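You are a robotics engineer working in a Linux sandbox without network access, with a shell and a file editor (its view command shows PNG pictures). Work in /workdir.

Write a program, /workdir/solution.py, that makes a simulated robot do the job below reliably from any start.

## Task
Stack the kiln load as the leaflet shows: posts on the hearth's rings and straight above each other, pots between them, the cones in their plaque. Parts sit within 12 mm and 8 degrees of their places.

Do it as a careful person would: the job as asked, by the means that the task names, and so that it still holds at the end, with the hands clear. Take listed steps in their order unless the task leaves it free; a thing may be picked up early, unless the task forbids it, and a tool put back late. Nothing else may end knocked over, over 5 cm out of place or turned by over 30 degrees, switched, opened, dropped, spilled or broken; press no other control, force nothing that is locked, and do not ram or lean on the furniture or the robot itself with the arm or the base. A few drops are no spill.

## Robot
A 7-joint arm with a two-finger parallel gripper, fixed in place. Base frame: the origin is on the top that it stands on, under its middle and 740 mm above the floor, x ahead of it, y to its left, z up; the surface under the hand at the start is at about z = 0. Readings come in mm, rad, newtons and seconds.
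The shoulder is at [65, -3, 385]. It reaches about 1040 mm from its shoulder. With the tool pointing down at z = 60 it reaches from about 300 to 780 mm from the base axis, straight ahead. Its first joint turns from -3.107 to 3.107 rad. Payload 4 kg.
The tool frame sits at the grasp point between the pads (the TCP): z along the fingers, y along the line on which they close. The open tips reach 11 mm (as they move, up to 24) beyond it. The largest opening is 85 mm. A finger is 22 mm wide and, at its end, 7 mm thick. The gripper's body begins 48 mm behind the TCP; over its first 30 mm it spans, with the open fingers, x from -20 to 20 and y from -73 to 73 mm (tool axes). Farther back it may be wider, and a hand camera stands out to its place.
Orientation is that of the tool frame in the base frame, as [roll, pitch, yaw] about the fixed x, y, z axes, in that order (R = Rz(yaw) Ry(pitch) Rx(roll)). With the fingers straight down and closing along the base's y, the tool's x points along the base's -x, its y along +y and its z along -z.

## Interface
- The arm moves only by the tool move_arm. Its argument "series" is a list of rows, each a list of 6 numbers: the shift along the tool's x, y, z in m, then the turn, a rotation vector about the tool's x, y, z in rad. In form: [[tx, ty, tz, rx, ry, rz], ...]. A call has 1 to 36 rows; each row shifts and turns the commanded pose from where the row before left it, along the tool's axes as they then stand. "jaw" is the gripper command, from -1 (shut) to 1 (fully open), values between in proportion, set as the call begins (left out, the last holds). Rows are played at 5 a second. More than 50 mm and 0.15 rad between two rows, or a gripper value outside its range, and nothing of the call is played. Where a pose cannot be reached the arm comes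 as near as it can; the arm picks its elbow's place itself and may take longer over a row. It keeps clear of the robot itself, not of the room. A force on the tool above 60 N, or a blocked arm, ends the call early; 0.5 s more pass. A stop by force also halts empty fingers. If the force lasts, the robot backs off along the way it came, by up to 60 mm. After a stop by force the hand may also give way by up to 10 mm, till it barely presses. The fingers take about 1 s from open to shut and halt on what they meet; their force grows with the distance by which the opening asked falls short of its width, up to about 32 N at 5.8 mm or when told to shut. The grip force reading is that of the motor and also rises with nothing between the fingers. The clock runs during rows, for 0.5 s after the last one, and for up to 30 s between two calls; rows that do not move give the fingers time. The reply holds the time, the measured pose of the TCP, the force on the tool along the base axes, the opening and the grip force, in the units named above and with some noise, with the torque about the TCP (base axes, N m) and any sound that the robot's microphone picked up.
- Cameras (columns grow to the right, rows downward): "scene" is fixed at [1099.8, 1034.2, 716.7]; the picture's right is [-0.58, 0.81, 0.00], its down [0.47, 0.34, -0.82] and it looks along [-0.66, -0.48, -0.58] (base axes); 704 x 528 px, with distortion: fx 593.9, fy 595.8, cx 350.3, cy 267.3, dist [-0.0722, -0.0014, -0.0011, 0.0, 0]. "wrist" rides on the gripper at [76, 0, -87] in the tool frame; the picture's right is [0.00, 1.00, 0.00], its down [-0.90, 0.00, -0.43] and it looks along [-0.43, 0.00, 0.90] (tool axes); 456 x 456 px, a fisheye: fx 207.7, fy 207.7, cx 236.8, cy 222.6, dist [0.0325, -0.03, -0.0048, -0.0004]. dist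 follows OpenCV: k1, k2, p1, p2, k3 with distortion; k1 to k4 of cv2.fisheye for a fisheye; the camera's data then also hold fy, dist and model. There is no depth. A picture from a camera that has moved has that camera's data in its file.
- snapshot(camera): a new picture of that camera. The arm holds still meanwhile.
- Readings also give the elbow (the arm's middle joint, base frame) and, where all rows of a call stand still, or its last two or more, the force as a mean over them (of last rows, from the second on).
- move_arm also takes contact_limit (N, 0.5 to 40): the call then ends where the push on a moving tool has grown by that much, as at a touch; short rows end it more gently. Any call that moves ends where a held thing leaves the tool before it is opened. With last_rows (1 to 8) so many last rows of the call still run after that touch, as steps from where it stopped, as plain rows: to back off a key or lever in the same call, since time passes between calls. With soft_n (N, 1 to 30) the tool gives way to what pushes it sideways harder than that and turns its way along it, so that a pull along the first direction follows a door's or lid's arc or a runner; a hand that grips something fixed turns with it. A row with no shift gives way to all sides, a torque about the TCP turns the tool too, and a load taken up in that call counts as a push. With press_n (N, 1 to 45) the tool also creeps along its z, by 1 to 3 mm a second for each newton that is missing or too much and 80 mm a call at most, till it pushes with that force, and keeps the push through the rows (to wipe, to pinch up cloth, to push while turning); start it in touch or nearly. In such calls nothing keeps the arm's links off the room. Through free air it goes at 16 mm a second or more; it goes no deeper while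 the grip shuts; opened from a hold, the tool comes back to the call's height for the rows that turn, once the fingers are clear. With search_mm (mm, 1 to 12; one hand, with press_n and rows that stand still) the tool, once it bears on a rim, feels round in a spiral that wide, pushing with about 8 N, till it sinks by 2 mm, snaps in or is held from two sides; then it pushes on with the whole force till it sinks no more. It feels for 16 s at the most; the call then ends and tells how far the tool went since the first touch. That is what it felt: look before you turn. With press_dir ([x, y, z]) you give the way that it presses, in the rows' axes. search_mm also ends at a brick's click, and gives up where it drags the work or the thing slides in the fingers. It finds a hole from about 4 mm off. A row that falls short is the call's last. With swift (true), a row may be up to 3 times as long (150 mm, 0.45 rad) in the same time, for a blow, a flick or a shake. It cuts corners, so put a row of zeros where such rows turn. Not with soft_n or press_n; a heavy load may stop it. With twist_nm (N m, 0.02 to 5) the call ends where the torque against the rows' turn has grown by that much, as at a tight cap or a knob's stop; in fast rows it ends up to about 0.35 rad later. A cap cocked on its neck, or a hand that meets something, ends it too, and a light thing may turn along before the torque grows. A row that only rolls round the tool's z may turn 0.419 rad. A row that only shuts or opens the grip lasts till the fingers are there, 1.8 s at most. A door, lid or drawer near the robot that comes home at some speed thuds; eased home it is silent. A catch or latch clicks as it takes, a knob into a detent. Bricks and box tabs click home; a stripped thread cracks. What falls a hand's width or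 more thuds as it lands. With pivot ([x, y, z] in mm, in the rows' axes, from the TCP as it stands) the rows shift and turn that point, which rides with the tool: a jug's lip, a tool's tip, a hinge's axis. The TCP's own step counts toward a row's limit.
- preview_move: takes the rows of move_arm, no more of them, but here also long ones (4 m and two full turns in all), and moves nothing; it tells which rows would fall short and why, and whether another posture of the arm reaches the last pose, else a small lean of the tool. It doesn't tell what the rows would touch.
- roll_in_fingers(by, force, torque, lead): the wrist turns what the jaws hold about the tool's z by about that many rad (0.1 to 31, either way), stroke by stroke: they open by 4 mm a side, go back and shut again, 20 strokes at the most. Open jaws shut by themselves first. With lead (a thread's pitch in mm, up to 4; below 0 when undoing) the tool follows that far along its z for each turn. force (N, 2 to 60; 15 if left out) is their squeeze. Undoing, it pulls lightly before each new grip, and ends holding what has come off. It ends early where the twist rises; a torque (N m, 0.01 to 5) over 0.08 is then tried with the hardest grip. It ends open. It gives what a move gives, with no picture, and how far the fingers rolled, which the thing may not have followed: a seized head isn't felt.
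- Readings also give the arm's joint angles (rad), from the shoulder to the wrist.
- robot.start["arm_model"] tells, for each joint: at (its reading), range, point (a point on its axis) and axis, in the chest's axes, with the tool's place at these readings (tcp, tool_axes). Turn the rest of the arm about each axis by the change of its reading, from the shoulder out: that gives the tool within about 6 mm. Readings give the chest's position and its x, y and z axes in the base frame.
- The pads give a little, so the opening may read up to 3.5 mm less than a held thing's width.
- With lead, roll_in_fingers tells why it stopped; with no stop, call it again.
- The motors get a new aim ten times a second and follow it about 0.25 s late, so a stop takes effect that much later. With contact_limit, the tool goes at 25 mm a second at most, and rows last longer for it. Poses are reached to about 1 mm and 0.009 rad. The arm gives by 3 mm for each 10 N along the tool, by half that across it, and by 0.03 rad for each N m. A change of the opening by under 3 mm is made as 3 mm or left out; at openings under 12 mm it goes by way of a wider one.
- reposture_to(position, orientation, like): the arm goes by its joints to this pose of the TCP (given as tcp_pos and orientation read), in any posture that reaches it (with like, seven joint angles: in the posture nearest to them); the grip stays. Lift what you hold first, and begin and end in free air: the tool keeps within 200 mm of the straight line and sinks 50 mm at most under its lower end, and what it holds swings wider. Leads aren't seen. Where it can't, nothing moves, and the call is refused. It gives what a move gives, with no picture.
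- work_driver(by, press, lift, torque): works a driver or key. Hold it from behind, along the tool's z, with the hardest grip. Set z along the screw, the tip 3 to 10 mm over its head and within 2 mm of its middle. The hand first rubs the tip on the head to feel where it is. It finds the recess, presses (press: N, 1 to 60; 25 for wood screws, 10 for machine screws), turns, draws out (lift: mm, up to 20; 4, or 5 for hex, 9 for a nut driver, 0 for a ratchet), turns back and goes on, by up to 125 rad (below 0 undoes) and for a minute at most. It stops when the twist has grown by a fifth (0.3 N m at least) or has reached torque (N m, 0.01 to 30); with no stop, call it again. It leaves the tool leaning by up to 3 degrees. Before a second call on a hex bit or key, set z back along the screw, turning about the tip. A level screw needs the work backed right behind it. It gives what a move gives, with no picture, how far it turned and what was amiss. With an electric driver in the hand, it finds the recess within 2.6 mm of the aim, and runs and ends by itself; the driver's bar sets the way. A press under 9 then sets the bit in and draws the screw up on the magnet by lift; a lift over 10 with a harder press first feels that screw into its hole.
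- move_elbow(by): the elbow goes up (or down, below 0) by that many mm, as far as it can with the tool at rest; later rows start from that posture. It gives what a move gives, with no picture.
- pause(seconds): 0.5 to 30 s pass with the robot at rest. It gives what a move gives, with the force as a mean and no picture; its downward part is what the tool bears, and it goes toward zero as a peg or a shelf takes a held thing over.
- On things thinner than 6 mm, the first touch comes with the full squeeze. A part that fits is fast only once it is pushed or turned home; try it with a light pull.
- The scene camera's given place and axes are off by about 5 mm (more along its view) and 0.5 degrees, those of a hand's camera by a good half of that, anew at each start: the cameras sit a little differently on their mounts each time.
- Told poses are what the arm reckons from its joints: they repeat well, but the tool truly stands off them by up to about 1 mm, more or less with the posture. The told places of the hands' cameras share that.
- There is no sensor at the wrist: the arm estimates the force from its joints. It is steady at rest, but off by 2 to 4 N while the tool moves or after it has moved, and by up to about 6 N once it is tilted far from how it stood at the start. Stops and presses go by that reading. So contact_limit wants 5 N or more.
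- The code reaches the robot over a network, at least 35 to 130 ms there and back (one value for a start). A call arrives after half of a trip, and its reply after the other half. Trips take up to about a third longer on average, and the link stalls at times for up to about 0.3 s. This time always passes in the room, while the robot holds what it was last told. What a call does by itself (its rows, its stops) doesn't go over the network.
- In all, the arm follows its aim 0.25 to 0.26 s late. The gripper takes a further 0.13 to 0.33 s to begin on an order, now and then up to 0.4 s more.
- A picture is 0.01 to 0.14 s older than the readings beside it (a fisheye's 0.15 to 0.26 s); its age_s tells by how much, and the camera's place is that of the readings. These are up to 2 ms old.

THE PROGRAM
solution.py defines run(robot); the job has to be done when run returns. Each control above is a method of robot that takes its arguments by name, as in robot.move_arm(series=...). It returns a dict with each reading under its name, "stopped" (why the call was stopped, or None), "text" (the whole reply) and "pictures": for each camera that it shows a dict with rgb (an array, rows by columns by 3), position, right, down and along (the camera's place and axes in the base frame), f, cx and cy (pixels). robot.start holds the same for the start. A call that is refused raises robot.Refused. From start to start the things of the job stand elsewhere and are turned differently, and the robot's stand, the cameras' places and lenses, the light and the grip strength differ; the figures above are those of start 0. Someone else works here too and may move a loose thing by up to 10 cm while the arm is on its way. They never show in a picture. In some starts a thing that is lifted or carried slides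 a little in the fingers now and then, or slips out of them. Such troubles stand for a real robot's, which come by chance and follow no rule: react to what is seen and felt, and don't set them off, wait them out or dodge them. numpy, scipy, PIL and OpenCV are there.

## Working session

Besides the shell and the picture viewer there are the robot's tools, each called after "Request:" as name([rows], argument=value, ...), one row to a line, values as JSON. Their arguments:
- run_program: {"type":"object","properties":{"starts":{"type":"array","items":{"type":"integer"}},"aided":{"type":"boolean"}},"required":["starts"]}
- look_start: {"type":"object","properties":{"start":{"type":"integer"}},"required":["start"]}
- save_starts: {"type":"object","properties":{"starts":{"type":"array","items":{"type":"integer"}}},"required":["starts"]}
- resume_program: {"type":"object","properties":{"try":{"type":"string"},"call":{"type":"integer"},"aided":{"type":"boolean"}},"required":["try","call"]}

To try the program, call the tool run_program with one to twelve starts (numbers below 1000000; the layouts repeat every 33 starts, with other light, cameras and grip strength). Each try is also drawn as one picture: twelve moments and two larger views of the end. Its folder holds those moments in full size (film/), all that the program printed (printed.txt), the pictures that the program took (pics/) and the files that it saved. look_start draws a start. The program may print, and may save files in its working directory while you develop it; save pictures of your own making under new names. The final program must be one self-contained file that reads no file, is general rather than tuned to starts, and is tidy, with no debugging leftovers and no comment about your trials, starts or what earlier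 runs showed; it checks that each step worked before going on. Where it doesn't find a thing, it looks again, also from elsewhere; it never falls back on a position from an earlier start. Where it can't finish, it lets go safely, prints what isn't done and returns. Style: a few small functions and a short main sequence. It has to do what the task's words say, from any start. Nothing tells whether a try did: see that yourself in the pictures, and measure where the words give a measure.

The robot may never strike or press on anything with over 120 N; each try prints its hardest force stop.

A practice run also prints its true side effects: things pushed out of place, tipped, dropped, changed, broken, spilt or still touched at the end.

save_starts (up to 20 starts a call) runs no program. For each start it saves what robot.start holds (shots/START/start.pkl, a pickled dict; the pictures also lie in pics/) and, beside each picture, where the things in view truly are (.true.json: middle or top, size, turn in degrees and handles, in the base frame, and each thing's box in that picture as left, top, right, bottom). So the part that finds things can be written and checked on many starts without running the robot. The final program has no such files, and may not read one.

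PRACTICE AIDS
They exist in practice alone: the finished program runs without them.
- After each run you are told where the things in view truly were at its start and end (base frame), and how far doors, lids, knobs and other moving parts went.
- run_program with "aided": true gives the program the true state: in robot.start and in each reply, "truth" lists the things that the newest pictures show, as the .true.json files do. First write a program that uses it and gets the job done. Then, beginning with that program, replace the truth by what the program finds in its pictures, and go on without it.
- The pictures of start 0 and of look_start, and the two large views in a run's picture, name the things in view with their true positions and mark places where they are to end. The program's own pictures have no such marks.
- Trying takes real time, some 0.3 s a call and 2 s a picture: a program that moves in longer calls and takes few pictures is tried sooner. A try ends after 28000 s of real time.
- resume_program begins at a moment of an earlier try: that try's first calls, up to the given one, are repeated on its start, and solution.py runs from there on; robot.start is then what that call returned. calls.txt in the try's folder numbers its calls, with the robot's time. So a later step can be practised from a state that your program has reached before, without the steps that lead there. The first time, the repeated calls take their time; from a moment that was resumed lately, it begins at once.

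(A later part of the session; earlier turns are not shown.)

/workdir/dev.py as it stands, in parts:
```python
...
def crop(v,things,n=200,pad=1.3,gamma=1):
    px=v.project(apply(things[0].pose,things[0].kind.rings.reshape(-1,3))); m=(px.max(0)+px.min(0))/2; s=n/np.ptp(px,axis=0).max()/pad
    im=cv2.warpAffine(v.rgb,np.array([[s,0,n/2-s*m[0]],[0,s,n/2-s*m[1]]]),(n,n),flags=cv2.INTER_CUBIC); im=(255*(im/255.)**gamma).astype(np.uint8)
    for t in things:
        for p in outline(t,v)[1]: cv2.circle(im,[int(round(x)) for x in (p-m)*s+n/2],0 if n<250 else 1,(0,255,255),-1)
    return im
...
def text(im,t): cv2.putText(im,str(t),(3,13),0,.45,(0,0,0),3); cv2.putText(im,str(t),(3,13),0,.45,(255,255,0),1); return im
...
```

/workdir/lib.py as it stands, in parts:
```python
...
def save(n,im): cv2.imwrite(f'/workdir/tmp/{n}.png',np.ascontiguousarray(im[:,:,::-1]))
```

```bash
cd /workdir && md5sum solution.py tmp/final_v16.py && ls runs | tail -15 && ls runs/047_start2117 runs/047_start2117/film && wc -l solution.py
```

```text
f0b85b48898cd7f565e0b27190fad182  solution.py
f0b85b48898cd7f565e0b27190fad182  tmp/final_v16.py
046_start3
046_start5
046_start7
047_start2117
047_start2118
047_start2119
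047_start2120
047_start2121
047_start2122
047_start2123
047_start2124
047_start2125
047_start2126
047_start2127
047_start2128
runs/047_start2117:
calls.txt
film
film.png
pics
printed.txt
solution.py

runs/047_start2117/film:
00_0s.png
01_29s.png
02_88s.png
03_117s.png
04_146s.png
05_187s.png
06_261s.png
07_328s.png
08_412s.png
09_509s.png
10_697s.png
11_779s.png
1245 solution.py
```

```bash
cd /workdir && python3 -c "
from PIL import Image
import glob
for d in sorted(glob.glob('runs/047_*')):
    f=sorted(glob.glob(d+'/film/*.png'))
    print(d, f[-1], Image.open(f[-1]).size, Image.open(d+'/film.png').size)
"; for d in runs/047_*; do echo == $d; tail -n 4 $d/printed.txt; done
```

```text
runs/047_start2117 runs/047_start2117/film/11_779s.png (640, 400) (1280, 1000)
runs/047_start2118 runs/047_start2118/film/11_832s.png (640, 400) (1280, 1000)
runs/047_start2119 runs/047_start2119/film/11_757s.png (640, 400) (1280, 1000)
runs/047_start2120 runs/047_start2120/film/11_754s.png (640, 400) (1280, 1000)
runs/047_start2121 runs/047_start2121/film/11_753s.png (640, 400) (1280, 1000)
runs/047_start2122 runs/047_start2122/film/11_816s.png (640, 400) (1280, 1000)
runs/047_start2123 runs/047_start2123/film/11_766s.png (640, 400) (1280, 1000)
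runs/047_start2124 runs/047_start2124/film/11_758s.png (640, 400) (1280, 1000)
runs/047_start2125 runs/047_start2125/film/11_776s.png (640, 400) (1280, 1000)
runs/047_start2126 runs/047_start2126/film/11_870s.png (640, 400) (1280, 1000)
runs/047_start2127 runs/047_start2127/film/11_763s.png (640, 400) (1280, 1000)
runs/047_start2128 runs/047_start2128/film/11_771s.png (640, 400) (1280, 1000)
== runs/047_start2117
The kiln load is stacked.
== runs/047_start2118
Looking again: stopped in row 6: the held thing left the tool; the commanded pose is now the measured one.
The kiln load is stacked.
== runs/047_start2119
The kiln load is stacked.
== runs/047_start2120
The kiln load is stacked.
== runs/047_start2121
The kiln load is stacked.
== runs/047_start2122
The kiln load is stacked.
== runs/047_start2123
The kiln load is stacked.
== runs/047_start2124
The kiln load is stacked.
== runs/047_start2125
The kiln load is stacked.
== runs/047_start2126
Looking again: the vase is not where it was.
The kiln load is stacked.
== runs/047_start2127
The kiln load is stacked.
== runs/047_start2128
The kiln load is stacked.
```

View /workdir/runs/047_start2118/film.png

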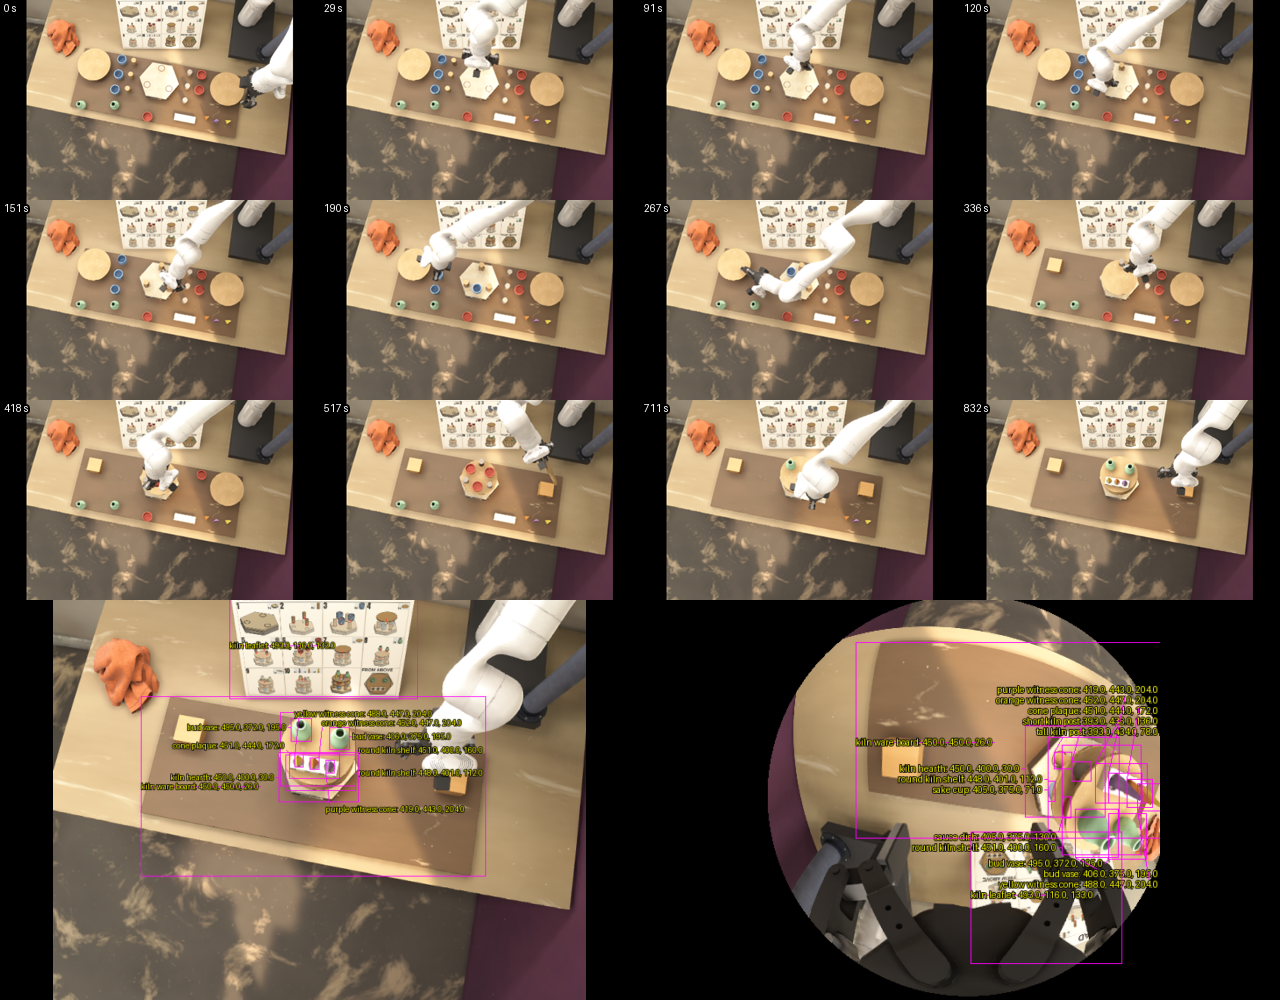

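```bash
cd /workdir && cat > tmp/mont.py <<'E'
import sys, glob
from PIL import Image, ImageDraw
ds=sorted(glob.glob('runs/%s_*'%sys.argv[1]))
W,H=480,330
im=Image.new('RGB',(W*3,H*((len(ds)+2)//3)))
for i,d in enumerate(ds):
    f=sorted(glob.glob(d+'/film/*.png'))[-1]
    a=Image.open(f).convert('RGB').crop((80,30,560,360))
    ImageDraw.Draw(a).text((4,4),d.split('start')[1],fill=(255,255,0))
    im.paste(a,((i%3)*W,(i//3)*H))
im.save('tmp/mont_%s.png'%sys.argv[1])
E
python3 tmp/mont.py 047
```

```text
(no output)
```

View /workdir/tmp/mont_047.png

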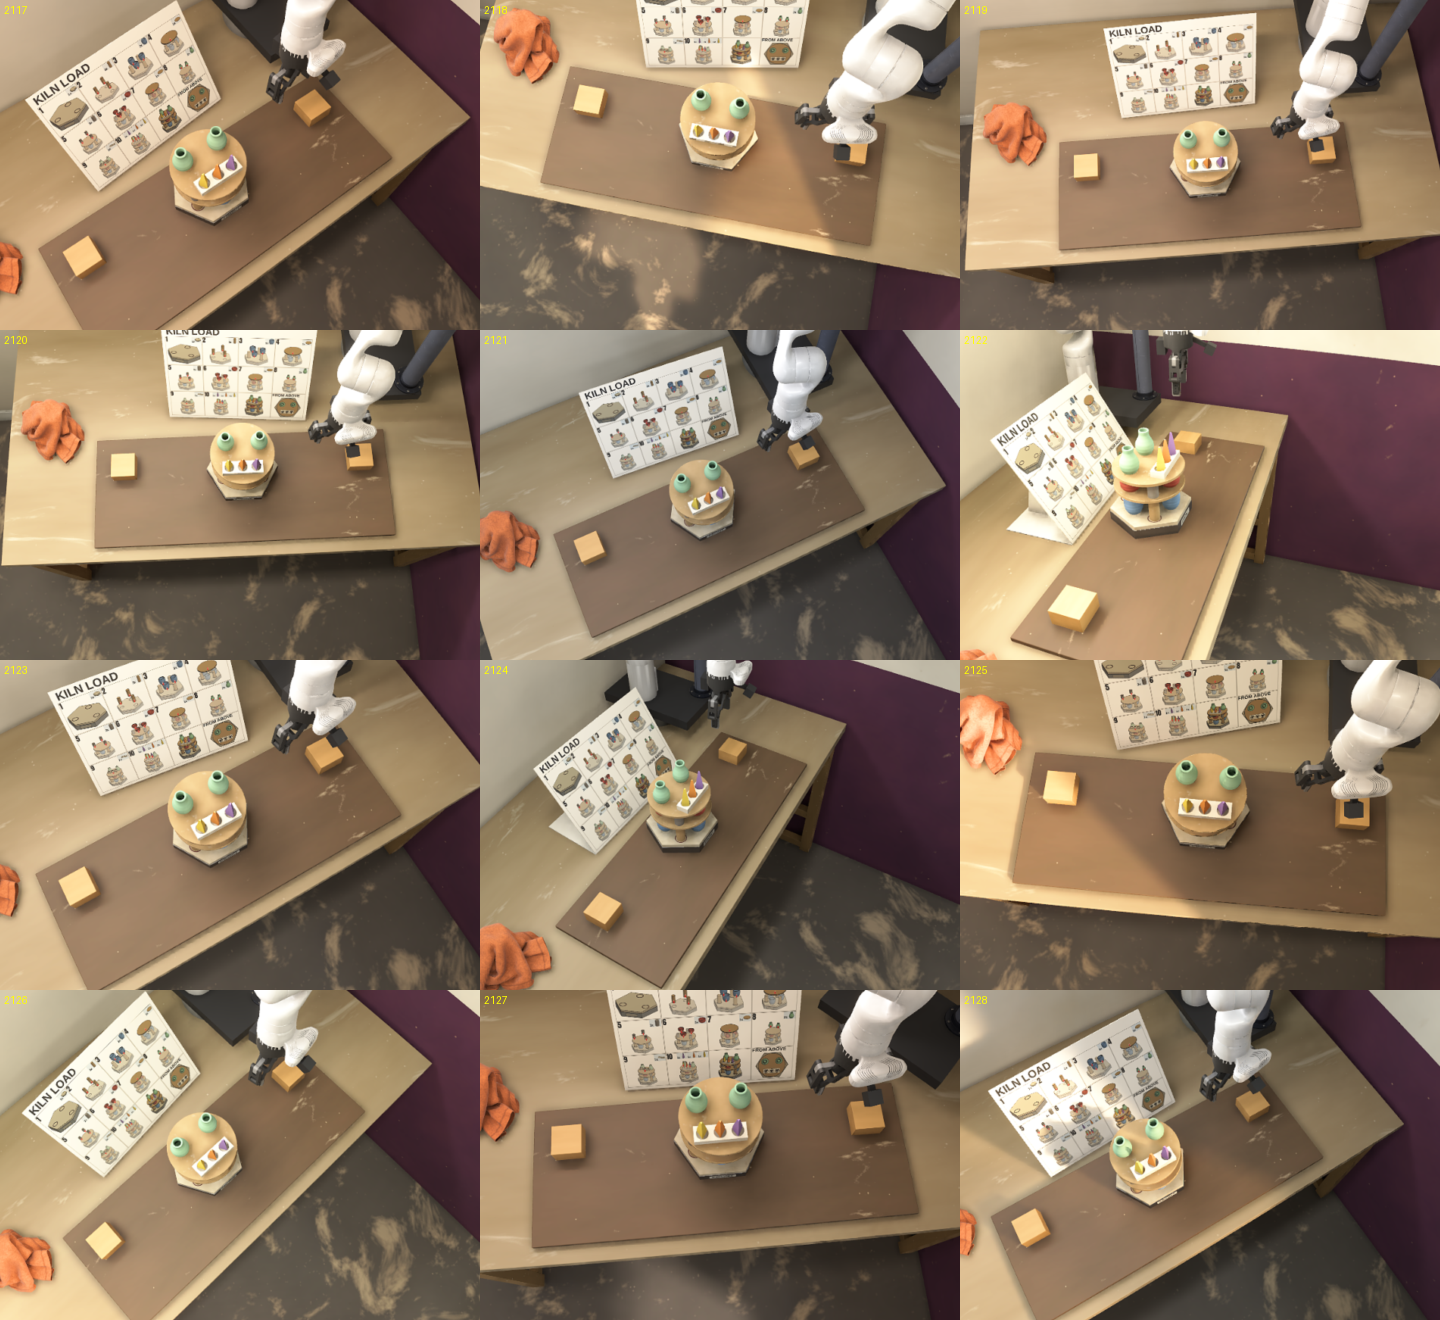

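Request:
run_program(starts=[2129,2130,2131,2132,2133,2134,2135,2136,2137,2138,2139])

```text
start 2129: the program ran to its end; ended at 754 s after 405 calls; force stops 0; side effects: none; picture: runs/048_start2129/film.png
truly, at the start (base frame, mm): tall kiln post middle [593.0, 308.0, 42.0], turned -59.0 degrees; sake cup middle [663.0, 325.0, 35.0], turned -180.0 degrees; tall kiln post middle [602.0, 420.0, 42.0], turned 118.0 degrees; sake cup middle [707.0, 250.0, 23.0], turned -104.0 degrees; tall kiln post middle [598.0, 475.0, 42.0], turned -180.0 degrees; sake cup middle [663.0, 489.0, 35.0], turned -180.0 degrees; round kiln shelf middle [800.0, 380.0, 56.0], turned -180.0 degrees; short kiln post middle [302.0, 325.0, 32.0], turned 180.0 degrees; sauce dish middle [225.0, 351.0, 26.0], turned 115.0 degrees; short kiln post middle [302.0, 400.0, 32.0], turned 180.0 degrees; sauce dish middle [219.0, 482.0, 26.0], turned 106.0 degrees; short kiln post middle [302.0, 475.0, 32.0], turned -180.0 degrees; sauce dish middle [191.0, 605.0, 26.0], turned 97.0 degrees; round kiln shelf middle [100.0, 380.0, 56.0], turned -180.0 degrees; bud vase middle [528.0, 606.0, 43.0], turned -64.0 degrees; bud vase middle [721.0, 597.0, 43.0], turned -54.0 degrees
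truly, at the end (base frame, mm): sake cup middle [405.0, 375.0, 71.0], turned -89.0 degrees; tall kiln post middle [393.0, 434.0, 78.0], turned -165.0 degrees; round kiln shelf middle [449.0, 402.0, 112.0], turned -163.0 degrees; short kiln post middle [394.0, 436.0, 136.0], turned 149.0 degrees; sauce dish middle [403.0, 377.0, 130.0], turned 66.0 degrees; round kiln shelf middle [452.0, 402.0, 160.0], turned 21.0 degrees; bud vase middle [495.0, 374.0, 195.0], turned -78.0 degrees; bud vase middle [404.0, 375.0, 195.0], turned 6.0 degrees; cone plaque middle [450.0, 444.0, 172.0], turned -180.0 degrees; yellow witness cone middle [486.0, 448.0, 204.0], turned 180.0 degrees; orange witness cone middle [449.0, 448.0, 204.0], turned 180.0 degrees; purple witness cone middle [414.0, 448.0, 204.0], turned -180.0 degrees; kiln hearth middle [450.0, 400.0, 30.0], turned -180.0 degrees; kiln ware board middle [450.0, 450.0, 26.0], turned -180.0 degrees; kiln leaflet middle [435.0, 115.0, 133.0], turned 179.0 degrees
The kiln load is stacked.

start 2130: the program ran to its end; ended at 853 s after 444 calls; force stops 0; side effects: none; picture: runs/048_start2130/film.png
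truly, at the start (base frame, mm): tall kiln post middle [602.0, 313.0, 42.0], turned 65.0 degrees; sake cup middle [663.0, 325.0, 35.0], turned -180.0 degrees; tall kiln post middle [598.0, 400.0, 42.0], turned -180.0 degrees; sake cup middle [663.0, 407.0, 35.0], turned -180.0 degrees; tall kiln post middle [598.0, 475.0, 42.0], turned -180.0 degrees; sake cup middle [663.0, 489.0, 35.0], turned -180.0 degrees; round kiln shelf middle [800.0, 380.0, 56.0], turned -180.0 degrees; short kiln post middle [302.0, 325.0, 32.0], turned 180.0 degrees; sauce dish middle [205.0, 294.0, 26.0], turned -81.0 degrees; short kiln post middle [302.0, 400.0, 32.0], turned 180.0 degrees; sauce dish middle [237.0, 407.0, 26.0], turned -180.0 degrees; short kiln post middle [302.0, 475.0, 32.0], turned -180.0 degrees; sauce dish middle [74.0, 629.0, 20.0], turned 55.0 degrees; round kiln shelf middle [100.0, 380.0, 56.0], turned -180.0 degrees; bud vase middle [838.0, 565.0, 43.0], turned -33.0 degrees; bud vase middle [673.0, 578.0, 43.0], turned -172.0 degrees
truly, at the end (base frame, mm): sake cup middle [404.0, 373.0, 71.0], turned 120.0 degrees; tall kiln post middle [393.0, 433.0, 78.0], turned -165.0 degrees; round kiln shelf middle [448.0, 399.0, 112.0], turned -163.0 degrees; short kiln post middle [392.0, 433.0, 136.0], turned 177.0 degrees; sauce dish middle [402.0, 375.0, 130.0], turned 71.0 degrees; round kiln shelf middle [450.0, 397.0, 160.0], turned 24.0 degrees; bud vase middle [405.0, 374.0, 195.0], turned 57.0 degrees; bud vase middle [495.0, 373.0, 195.0], turned -172.0 degrees; cone plaque middle [451.0, 442.0, 172.0], turned -180.0 degrees; yellow witness cone middle [487.0, 444.0, 204.0], turned -180.0 degrees; orange witness cone middle [451.0, 444.0, 204.0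], turned -180.0 degrees; purple witness cone middle [415.0, 443.0, 204.0], turned -179.0 degrees; kiln hearth middle [450.0, 400.0, 30.0], turned -180.0 degrees; kiln ware board middle [450.0, 450.0, 26.0], turned -180.0 degrees; kiln leaflet middle [431.0, 115.0, 133.0], turned -176.0 degrees
Looking again: the short post is not where it was.
The kiln load is stacked.

start 2131: the program ran to its end; ended at 859 s after 464 calls; force stops 0; side effects: none; picture: runs/048_start2131/film.png
truly, at the start (base frame, mm): tall kiln post middle [598.0, 325.0, 42.0], turned -180.0 degrees; sake cup middle [663.0, 325.0, 35.0], turned 180.0 degrees; tall kiln post middle [598.0, 400.0, 42.0], turned -180.0 degrees; sake cup middle [663.0, 407.0, 35.0], turned -180.0 degrees; tall kiln post middle [598.0, 475.0, 42.0], turned -180.0 degrees; sake cup middle [661.0, 514.0, 35.0], turned 24.0 degrees; round kiln shelf middle [800.0, 380.0, 56.0], turned -180.0 degrees; short kiln post middle [302.0, 325.0, 32.0], turned 180.0 degrees; sauce dish middle [237.0, 325.0, 26.0], turned -180.0 degrees; short kiln post middle [302.0, 400.0, 32.0], turned 180.0 degrees; sauce dish middle [235.0, 448.0, 26.0], turned 152.0 degrees; short kiln post middle [302.0, 475.0, 32.0], turned -180.0 degrees; sauce dish middle [108.0, 613.0, 26.0], turned 13.0 degrees; round kiln shelf middle [100.0, 380.0, 56.0], turned -180.0 degrees; bud vase middle [738.0, 567.0, 43.0], turned 2.0 degrees; bud vase middle [667.0, 599.0, 43.0], turned -139.0 degrees
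truly, at the end (base frame, mm): tall kiln post middle [506.0, 435.0, 78.0], turned -165.0 degrees; sake cup middle [404.0, 375.0, 71.0], turned 124.0 degrees; tall kiln post middle [391.0, 435.0, 78.0], turned -180.0 degrees; round kiln shelf middle [451.0, 401.0, 112.0], turned -162.0 degrees; short kiln post middle [392.0, 435.0, 136.0], turned 150.0 degrees; sauce dish middle [403.0, 376.0, 130.0], turned -31.0 degrees; round kiln shelf middle [447.0, 401.0, 160.0], turned 23.0 degrees; bud vase middle [404.0, 375.0, 195.0], turned 77.0 degrees; bud vase middle [494.0, 375.0, 195.0], turned -140.0 degrees; cone plaque middle [449.0, 445.0, 172.0], turned 180.0 degrees; yellow witness cone middle [484.0, 449.0, 204.0], turned 180.0 degrees; orange witness cone middle [446.0, 445.0, 204.0], turned -60.0 degrees; purple witness cone middle [414.0, 450.0, 204.0], turned -180.0 degrees; kiln hearth middle [450.0, 400.0, 30.0], turned -180.0 degrees; kiln ware board middle [450.0, 450.0, 26.0], turned -180.0 degrees
Looking again: stopped in row 9: the held thing left the tool; the commanded pose is now the measured one.
Looking again: stopped in row 4: the held thing left the tool; the commanded pose is now the measured one.
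The kiln load is stacked.

start 2132: the program ran to its end; ended at 768 s after 413 calls; force stops 0; side effects: none; picture: runs/048_start2132/film.png
truly, at the start (base frame, mm): tall kiln post middle [591.0, 337.0, 42.0], turned 57.0 degrees; sake cup middle [663.0, 325.0, 35.0], turned 180.0 degrees; tall kiln post middle [598.0, 400.0, 42.0], turned -180.0 degrees; sake cup middle [663.0, 407.0, 35.0], turned -180.0 degrees; tall kiln post middle [598.0, 475.0, 42.0], turned -180.0 degrees; sake cup middle [725.0, 517.0, 35.0], turned -79.0 degrees; round kiln shelf middle [800.0, 380.0, 56.0], turned -180.0 degrees; short kiln post middle [302.0, 325.0, 32.0], turned 180.0 degrees; sauce dish middle [229.0, 316.0, 26.0], turned -118.0 degrees; short kiln post middle [305.0, 420.0, 32.0], turned 163.0 degrees; sauce dish middle [234.0, 466.0, 26.0], turned 115.0 degrees; short kiln post middle [302.0, 475.0, 32.0], turned -180.0 degrees; sauce dish middle [138.0, 606.0, 26.0], turned -134.0 degrees; round kiln shelf middle [100.0, 380.0, 56.0], turned -180.0 degrees; bud vase middle [712.0, 612.0, 43.0], turned 83.0 degrees; bud vase middle [592.0, 602.0, 43.0], turned -171.0 degrees
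truly, at the end (base frame, mm): sake cup middle [404.0, 374.0, 71.0], turned 114.0 degrees; tall kiln post middle [392.0, 434.0, 78.0], turned -180.0 degrees; round kiln shelf middle [450.0, 400.0, 112.0], turned -169.0 degrees; short kiln post middle [392.0, 435.0, 136.0], turned 164.0 degrees; sauce dish middle [404.0, 375.0, 130.0], turned -178.0 degrees; round kiln shelf middle [453.0, 401.0, 160.0], turned 24.0 degrees; bud vase middle [403.0, 376.0, 195.0], turned 143.0 degrees; bud vase middle [495.0, 375.0, 195.0], turned 174.0 degrees; cone plaque middle [450.0, 443.0, 172.0], turned 180.0 degrees; yellow witness cone middle [486.0, 446.0, 204.0], turned 179.0 degrees; orange witness cone middle [451.0, 442.0, 204.0], turned 60.0 degrees; purple witness cone middle [412.0, 442.0, 204.0], turned -60.0 degrees; kiln hearth middle [450.0, 400.0, 30.0], turned -180.0 degrees; kiln ware board middle [450.0, 450.0, 26.0], turned -180.0 degrees; kiln leaflet middle [520.0, 121.0, 133.0], turned -177.0 degrees
The kiln load is stacked.

start 2133: the program ran to its end; ended at 739 s after 403 calls; force stops 0; side effects: none; picture: runs/048_start2133/film.png
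truly, at the start (base frame, mm): tall kiln post middle [598.0, 325.0, 42.0], turned -180.0 degrees; sake cup middle [654.0, 308.0, 35.0], turned 0.0 degrees; tall kiln post middle [598.0, 400.0, 42.0], turned -180.0 degrees; sake cup middle [663.0, 407.0, 35.0], turned 180.0 degrees; tall kiln post middle [598.0, 475.0, 42.0], turned -180.0 degrees; sake cup middle [663.0, 489.0, 35.0], turned -180.0 degrees; round kiln shelf middle [800.0, 380.0, 56.0], turned -180.0 degrees; short kiln post middle [302.0, 325.0, 32.0], turned 180.0 degrees; sauce dish middle [237.0, 325.0, 26.0], turned 180.0 degrees; short kiln post middle [312.0, 388.0, 32.0], turned -26.0 degrees; sauce dish middle [217.0, 412.0, 26.0], turned -35.0 degrees; short kiln post middle [308.0, 466.0, 32.0], turned -174.0 degrees; sauce dish middle [101.0, 592.0, 26.0], turned 1.0 degrees; round kiln shelf middle [100.0, 380.0, 56.0], turned -180.0 degrees; bud vase middle [824.0, 514.0, 43.0], turned -154.0 degrees; bud vase middle [654.0, 577.0, 43.0], turned 97.0 degrees
truly, at the end (base frame, mm): sake cup middle [405.0, 375.0, 71.0], turned 120.0 degrees; tall kiln post middle [393.0, 434.0, 78.0], turned -165.0 degrees; round kiln shelf middle [448.0, 401.0, 112.0], turned -163.0 degrees; short kiln post middle [393.0, 436.0, 136.0], turned 165.0 degrees; sauce dish middle [405.0, 375.0, 130.0], turned 165.0 degrees; round kiln shelf middle [452.0, 402.0, 160.0], turned 21.0 degrees; bud vase middle [405.0, 375.0, 195.0], turned -77.0 degrees; bud vase middle [495.0, 374.0, 195.0], turned 83.0 degrees; cone plaque middle [451.0, 445.0, 172.0], turned -180.0 degrees; yellow witness cone middle [487.0, 449.0, 204.0], turned 180.0 degrees; orange witness cone middle [451.0, 449.0, 204.0],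 turned -180.0 degrees; purple witness cone middle [415.0, 448.0, 204.0], turned -180.0 degrees; kiln hearth middle [450.0, 400.0, 30.0], turned -180.0 degrees; kiln ware board middle [450.0, 450.0, 26.0], turned -180.0 degrees; kiln leaflet middle [480.0, 109.0, 133.0], turned -166.0 degrees
The kiln load is stacked.

start 2134: the program ran to its end; ended at 795 s after 413 calls; force stops 0; side effects: none; picture: runs/048_start2134/film.png
truly, at the start (base frame, mm): tall kiln post middle [598.0, 325.0, 42.0], turned -180.0 degrees; sake cup middle [663.0, 325.0, 35.0], turned 180.0 degrees; tall kiln post middle [598.0, 400.0, 42.0], turned -180.0 degrees; sake cup middle [663.0, 407.0, 35.0], turned -180.0 degrees; tall kiln post middle [598.0, 475.0, 42.0], turned -180.0 degrees; sake cup middle [692.0, 512.0, 35.0], turned 97.0 degrees; round kiln shelf middle [800.0, 380.0, 56.0], turned -180.0 degrees; short kiln post middle [302.0, 325.0, 32.0], turned 180.0 degrees; sauce dish middle [218.0, 294.0, 26.0], turned 3.0 degrees; short kiln post middle [302.0, 400.0, 32.0], turned 180.0 degrees; sauce dish middle [330.0, 629.0, 20.0], turned 172.0 degrees; short kiln post middle [302.0, 475.0, 32.0], turned -180.0 degrees; sauce dish middle [414.0, 596.0, 26.0], turned -22.0 degrees; round kiln shelf middle [100.0, 380.0, 56.0], turned -180.0 degrees; bud vase middle [688.0, 590.0, 43.0], turned 165.0 degrees; bud vase middle [751.0, 583.0, 43.0], turned -93.0 degrees
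truly, at the end (base frame, mm): sake cup middle [404.0, 376.0, 71.0], turned 120.0 degrees; tall kiln post middle [393.0, 434.0, 78.0], turned -165.0 degrees; round kiln shelf middle [451.0, 400.0, 112.0], turned 102.0 degrees; short kiln post middle [393.0, 435.0, 136.0], turned 165.0 degrees; sauce dish middle [404.0, 376.0, 130.0], turned -161.0 degrees; round kiln shelf middle [451.0, 401.0, 160.0], turned 20.0 degrees; bud vase middle [496.0, 374.0, 195.0], turned 179.0 degrees; bud vase middle [405.0, 375.0, 195.0], turned -33.0 degrees; cone plaque middle [450.0, 445.0, 172.0], turned -180.0 degrees; yellow witness cone middle [486.0, 449.0, 204.0], turned 180.0 degrees; orange witness cone middle [449.0, 449.0, 204.0], turned -180.0 degrees; purple witness cone middle [414.0, 449.0, 204.0], turned -180.0 degrees; kiln hearth middle [450.0, 400.0, 30.0], turned -180.0 degrees; kiln ware board middle [450.0, 450.0, 26.0], turned 180.0 degrees; kiln leaflet middle [389.0, 121.0, 133.0], turned 171.0 degrees
The kiln load is stacked.

start 2135: the program ran to its end; ended at 496 s after 237 calls; force stops 0; side effects: none; picture: runs/048_start2135/film.png
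truly, at the start (base frame, mm): tall kiln post middle [598.0, 310.0, 42.0], turned -77.0 degrees; sake cup middle [665.0, 314.0, 35.0], turned 139.0 degrees; tall kiln post middle [598.0, 400.0, 42.0], turned -180.0 degrees; sake cup middle [663.0, 407.0, 35.0], turned -180.0 degrees; tall kiln post middle [598.0, 475.0, 42.0], turned -180.0 degrees; sake cup middle [776.0, 514.0, 35.0], turned -142.0 degrees; round kiln shelf middle [800.0, 380.0, 56.0], turned -180.0 degrees; short kiln post middle [302.0, 325.0, 32.0], turned 180.0 degrees; sauce dish middle [237.0, 325.0, 26.0], turned -180.0 degrees; short kiln post middle [302.0, 400.0, 32.0], turned 180.0 degrees; sauce dish middle [237.0, 407.0, 26.0], turned -180.0 degrees; short kiln post middle [302.0, 475.0, 32.0], turned -180.0 degrees; sauce dish middle [448.0, 584.0, 26.0], turned 79.0 degrees; round kiln shelf middle [100.0, 380.0, 56.0], turned -180.0 degrees; bud vase middle [774.0, 585.0, 43.0], turned -175.0 degrees; bud vase middle [668.0, 593.0, 43.0], turned -48.0 degrees
truly, at the end (base frame, mm): tall kiln post middle [450.0, 335.0, 78.0], turned -63.0 degrees; sake cup middle [450.0, 453.0, 71.0], turned 153.0 degrees; tall kiln post middle [507.0, 434.0, 78.0], turned -165.0 degrees; sake cup middle [404.0, 374.0, 71.0], turned 120.0 degrees; tall kiln post middle [392.0, 434.0, 78.0], turned -180.0 degrees; sake cup middle [829.0, 517.0, 35.0], turned -141.0 degrees; round kiln shelf middle [800.0, 380.0, 56.0], turned -180.0 degrees; short kiln post middle [302.0, 325.0, 32.0], turned -180.0 degrees; sauce dish middle [237.0, 325.0, 26.0], turned -180.0 degrees; short kiln post middle [302.0, 400.0, 32.0], turned -180.0 degrees; sauce dish middle [237.0, 407.0, 26.0], turned -180.0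 degrees; short kiln post middle [302.0, 475.0, 32.0], turned -180.0 degrees; sauce dish middle [448.0, 584.0, 26.0], turned 79.0 degrees; round kiln shelf middle [100.0, 380.0, 56.0], turned -180.0 degrees; bud vase middle [611.0, 332.0, 43.0], turned -161.0 degrees; bud vase middle [668.0, 593.0, 43.0], turned -48.0 degrees
Looking again: the cup is not where it was.
Looking again: no cup was found that can be brought to its place.
Looking again: no cup was found that can be brought to its place.
Looking again: no cup was found that can be brought to its place.
Looking again: no cup was found that can be brought to its place.
Looking again: no cup was found that can be brought to its place.
Not in place: cup, shelf, short post, short post, short post, dish, dish, dish, shelf, vase, vase, plaque, yellow cone, orange cone, purple cone.

start 2136: the program ran to its end; ended at 925 s after 507 calls; force stops 0; side effects: none; picture: runs/048_start2136/film.png
truly, at the start (base frame, mm): tall kiln post middle [608.0, 317.0, 42.0], turned 179.0 degrees; sake cup middle [663.0, 325.0, 35.0], turned 180.0 degrees; tall kiln post middle [598.0, 400.0, 42.0], turned -180.0 degrees; sake cup middle [663.0, 407.0, 35.0], turned -180.0 degrees; tall kiln post middle [598.0, 475.0, 42.0], turned -180.0 degrees; sake cup middle [665.0, 517.0, 35.0], turned -172.0 degrees; round kiln shelf middle [800.0, 380.0, 56.0], turned -180.0 degrees; short kiln post middle [302.0, 325.0, 32.0], turned 180.0 degrees; sauce dish middle [212.0, 369.0, 26.0], turned 173.0 degrees; short kiln post middle [302.0, 400.0, 32.0], turned 180.0 degrees; sauce dish middle [398.0, 598.0, 26.0], turned -22.0 degrees; short kiln post middle [304.0, 460.0, 32.0], turned 96.0 degrees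; sauce dish middle [126.0, 628.0, 20.0], turned -27.0 degrees; round kiln shelf middle [100.0, 380.0, 56.0], turned -180.0 degrees; bud vase middle [735.0, 591.0, 43.0], turned 49.0 degrees; bud vase middle [830.0, 585.0, 43.0], turned 34.0 degrees
truly, at the end (base frame, mm): tall kiln post middle [508.0, 434.0, 78.0], turned -166.0 degrees; sake cup middle [405.0, 375.0, 71.0], turned 120.0 degrees; tall kiln post middle [393.0, 434.0, 78.0], turned -165.0 degrees; round kiln shelf middle [448.0, 401.0, 112.0], turned -169.0 degrees; short kiln post middle [509.0, 435.0, 136.0], turned 177.0 degrees; short kiln post middle [393.0, 435.0, 136.0], turned 27.0 degrees; sauce dish middle [404.0, 376.0, 130.0], turned -15.0 degrees; round kiln shelf middle [452.0, 401.0, 160.0], turned 24.0 degrees; bud vase middle [495.0, 377.0, 195.0], turned 91.0 degrees; bud vase middle [406.0, 375.0, 195.0], turned 126.0 degrees; cone plaque middle [452.0, 444.0, 172.0], turned -180.0 degrees; yellow witness cone middle [489.0, 447.0, 204.0], turned -179.0 degrees; orange witness cone middle [454.0, 448.0, 204.0], turned 180.0 degrees; purple witness cone middle [415.0, 443.0, 204.0], turned -60.0 degrees; kiln hearth middle [450.0, 400.0, 30.0], turned -180.0 degrees; kiln ware board middle [450.0, 450.0, 26.0], turned -180.0 degrees
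Looking again: stopped in row 5: the held thing left the tool; the commanded pose is now the measured one.
Looking again: a dish has moved.
The kiln load is stacked.

start 2137: the program ran to its end; ended at 854 s after 441 calls; force stops 0; side effects: none; picture: runs/048_start2137/film.png
truly, at the start (base frame, mm): tall kiln post middle [598.0, 325.0, 42.0], turned -180.0 degrees; sake cup middle [663.0, 325.0, 35.0], turned -180.0 degrees; tall kiln post middle [598.0, 400.0, 42.0], turned -180.0 degrees; sake cup middle [663.0, 407.0, 35.0], turned -180.0 degrees; tall kiln post middle [607.0, 466.0, 42.0], turned -173.0 degrees; sake cup middle [663.0, 489.0, 35.0], turned -180.0 degrees; round kiln shelf middle [800.0, 380.0, 56.0], turned -180.0 degrees; short kiln post middle [293.0, 334.0, 32.0], turned 32.0 degrees; sauce dish middle [230.0, 294.0, 26.0], turned -171.0 degrees; short kiln post middle [311.0, 396.0, 32.0], turned -170.0 degrees; sauce dish middle [140.0, 627.0, 21.0], turned 76.0 degrees; short kiln post middle [302.0, 475.0, 32.0], turned 180.0 degrees; sauce dish middle [213.0, 435.0, 26.0], turned -32.0 degrees; round kiln shelf middle [100.0, 380.0, 56.0], turned -180.0 degrees; bud vase middle [510.0, 605.0, 43.0], turned 180.0 degrees; bud vase middle [813.0, 575.0, 43.0], turned 92.0 degrees
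truly, at the end (base frame, mm): sake cup middle [405.0, 376.0, 71.0], turned 120.0 degrees; tall kiln post middle [393.0, 435.0, 78.0], turned -158.0 degrees; round kiln shelf middle [449.0, 401.0, 112.0], turned -163.0 degrees; short kiln post middle [393.0, 435.0, 136.0], turned 4.0 degrees; sauce dish middle [405.0, 376.0, 130.0], turned 88.0 degrees; round kiln shelf middle [450.0, 401.0, 160.0], turned 26.0 degrees; bud vase middle [495.0, 374.0, 195.0], turned 165.0 degrees; bud vase middle [406.0, 375.0, 195.0], turned 166.0 degrees; cone plaque middle [450.0, 445.0, 172.0], turned 180.0 degrees; yellow witness cone middle [486.0, 448.0, 204.0], turned 178.0 degrees; orange witness cone middle [449.0, 448.0, 204.0], turned 179.0 degrees; purple witness cone middle [413.0, 449.0, 204.0], turned -179.0 degrees; kiln hearth middle [450.0, 400.0, 30.0], turned -180.0 degrees; kiln ware board middle [450.0, 450.0, 26.0], turned -180.0 degrees; kiln leaflet middle [439.0, 125.0, 133.0], turned 174.0 degrees
The kiln load is stacked.

start 2138: the program ran to its end; ended at 773 s after 414 calls; force stops 0; side effects: none; picture: runs/048_start2138/film.png
truly, at the start (base frame, mm): tall kiln post middle [585.0, 345.0, 42.0], turned 174.0 degrees; sake cup middle [663.0, 325.0, 35.0], turned -180.0 degrees; tall kiln post middle [592.0, 414.0, 42.0], turned -155.0 degrees; sake cup middle [663.0, 407.0, 35.0], turned -180.0 degrees; tall kiln post middle [598.0, 475.0, 42.0], turned -180.0 degrees; sake cup middle [663.0, 489.0, 35.0], turned -180.0 degrees; round kiln shelf middle [800.0, 380.0, 56.0], turned -180.0 degrees; short kiln post middle [301.0, 338.0, 32.0], turned -39.0 degrees; sauce dish middle [191.0, 286.0, 26.0], turned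 140.0 degrees; short kiln post middle [302.0, 400.0, 32.0], turned 180.0 degrees; sauce dish middle [237.0, 407.0, 26.0], turned 180.0 degrees; short kiln post middle [302.0, 475.0, 32.0], turned 180.0 degrees; sauce dish middle [237.0, 489.0, 26.0], turned -180.0 degrees; round kiln shelf middle [100.0, 380.0, 56.0], turned -180.0 degrees; bud vase middle [836.0, 613.0, 43.0], turned -140.0 degrees; bud vase middle [670.0, 590.0, 43.0], turned -141.0 degrees
truly, at the end (base frame, mm): sake cup middle [405.0, 373.0, 71.0], turned 120.0 degrees; tall kiln post middle [393.0, 434.0, 78.0], turned -165.0 degrees; round kiln shelf middle [449.0, 402.0, 112.0], turned -162.0 degrees; short kiln post middle [393.0, 435.0, 136.0], turned -68.0 degrees; sauce dish middle [405.0, 375.0, 130.0], turned 165.0 degrees; round kiln shelf middle [452.0, 399.0, 160.0], turned 23.0 degrees; bud vase middle [405.0, 375.0, 195.0], turned -65.0 degrees; bud vase middle [494.0, 374.0, 195.0], turned -141.0 degrees; cone plaque middle [449.0, 444.0, 172.0], turned 180.0 degrees; yellow witness cone middle [484.0, 447.0, 204.0], turned 180.0 degrees; orange witness cone middle [448.0, 446.0, 204.0], turned 180.0 degrees; purple witness cone middle [413.0, 447.0, 204.0], turned -180.0 degrees; kiln hearth middle [450.0, 400.0, 30.0], turned 180.0 degrees; kiln ware board middle [450.0, 450.0, 26.0], turned 180.0 degrees; kiln leaflet middle [486.0, 122.0, 133.0], turned 179.0 degrees
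The kiln load is stacked.

start 2139: the program ran to its end; ended at 832 s after 434 calls; force stops 0; side effects: none; picture: runs/048_start2139/film.png
truly, at the start (base frame, mm): tall kiln post middle [548.0, 325.0, 42.0], turned -180.0 degrees; sake cup middle [613.0, 325.0, 35.0], turned 180.0 degrees; tall kiln post middle [548.0, 400.0, 42.0], turned -180.0 degrees; sake cup middle [613.0, 407.0, 35.0], turned -180.0 degrees; tall kiln post middle [548.0, 475.0, 42.0], turned -180.0 degrees; sake cup middle [613.0, 489.0, 35.0], turned -180.0 degrees; round kiln shelf middle [750.0, 380.0, 56.0], turned -180.0 degrees; short kiln post middle [252.0, 325.0, 32.0], turned 180.0 degrees; sauce dish middle [187.0, 325.0, 26.0], turned -180.0 degrees; short kiln post middle [252.0, 400.0, 32.0], turned 180.0 degrees; sauce dish middle [159.0, 460.0, 26.0], turned -59.0 degrees; short kiln post middle [252.0, 475.0, 32.0], turned -180.0 degrees; sauce dish middle [422.0, 575.0, 26.0], turned 147.0 degrees; round kiln shelf middle [50.0, 380.0, 56.0], turned -180.0 degrees; bud vase middle [535.0, 603.0, 43.0], turned 29.0 degrees; bud vase middle [723.0, 595.0, 43.0], turned -118.0 degrees
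truly, at the end (base frame, mm): sake cup middle [354.0, 375.0, 71.0], turned -120.0 degrees; tall kiln post middle [342.0, 435.0, 78.0], turned -165.0 degrees; round kiln shelf middle [401.0, 400.0, 112.0], turned 101.0 degrees; short kiln post middle [342.0, 435.0, 136.0], turned 150.0 degrees; sauce dish middle [354.0, 376.0, 130.0], turned -104.0 degrees; round kiln shelf middle [398.0, 404.0, 160.0], turned 18.0 degrees; bud vase middle [445.0, 374.0, 195.0], turned 14.0 degrees; bud vase middle [354.0, 376.0, 195.0], turned -43.0 degrees; cone plaque middle [400.0, 445.0, 172.0], turned -180.0 degrees; yellow witness cone middle [433.0, 445.0, 204.0], turned -60.0 degrees; orange witness cone middle [400.0, 449.0, 204.0], turned -180.0 degrees; purple witness cone middle [364.0, 450.0, 204.0], turned 180.0 degrees; kiln hearth middle [400.0, 400.0, 30.0], turned -180.0 degrees; kiln ware board middle [400.0, 450.0, 26.0], turned 180.0 degrees; kiln leaflet middle [372.0, 112.0, 133.0], turned -171.0 degrees
Looking again: the cup is not where it was.
The kiln load is stacked.
```

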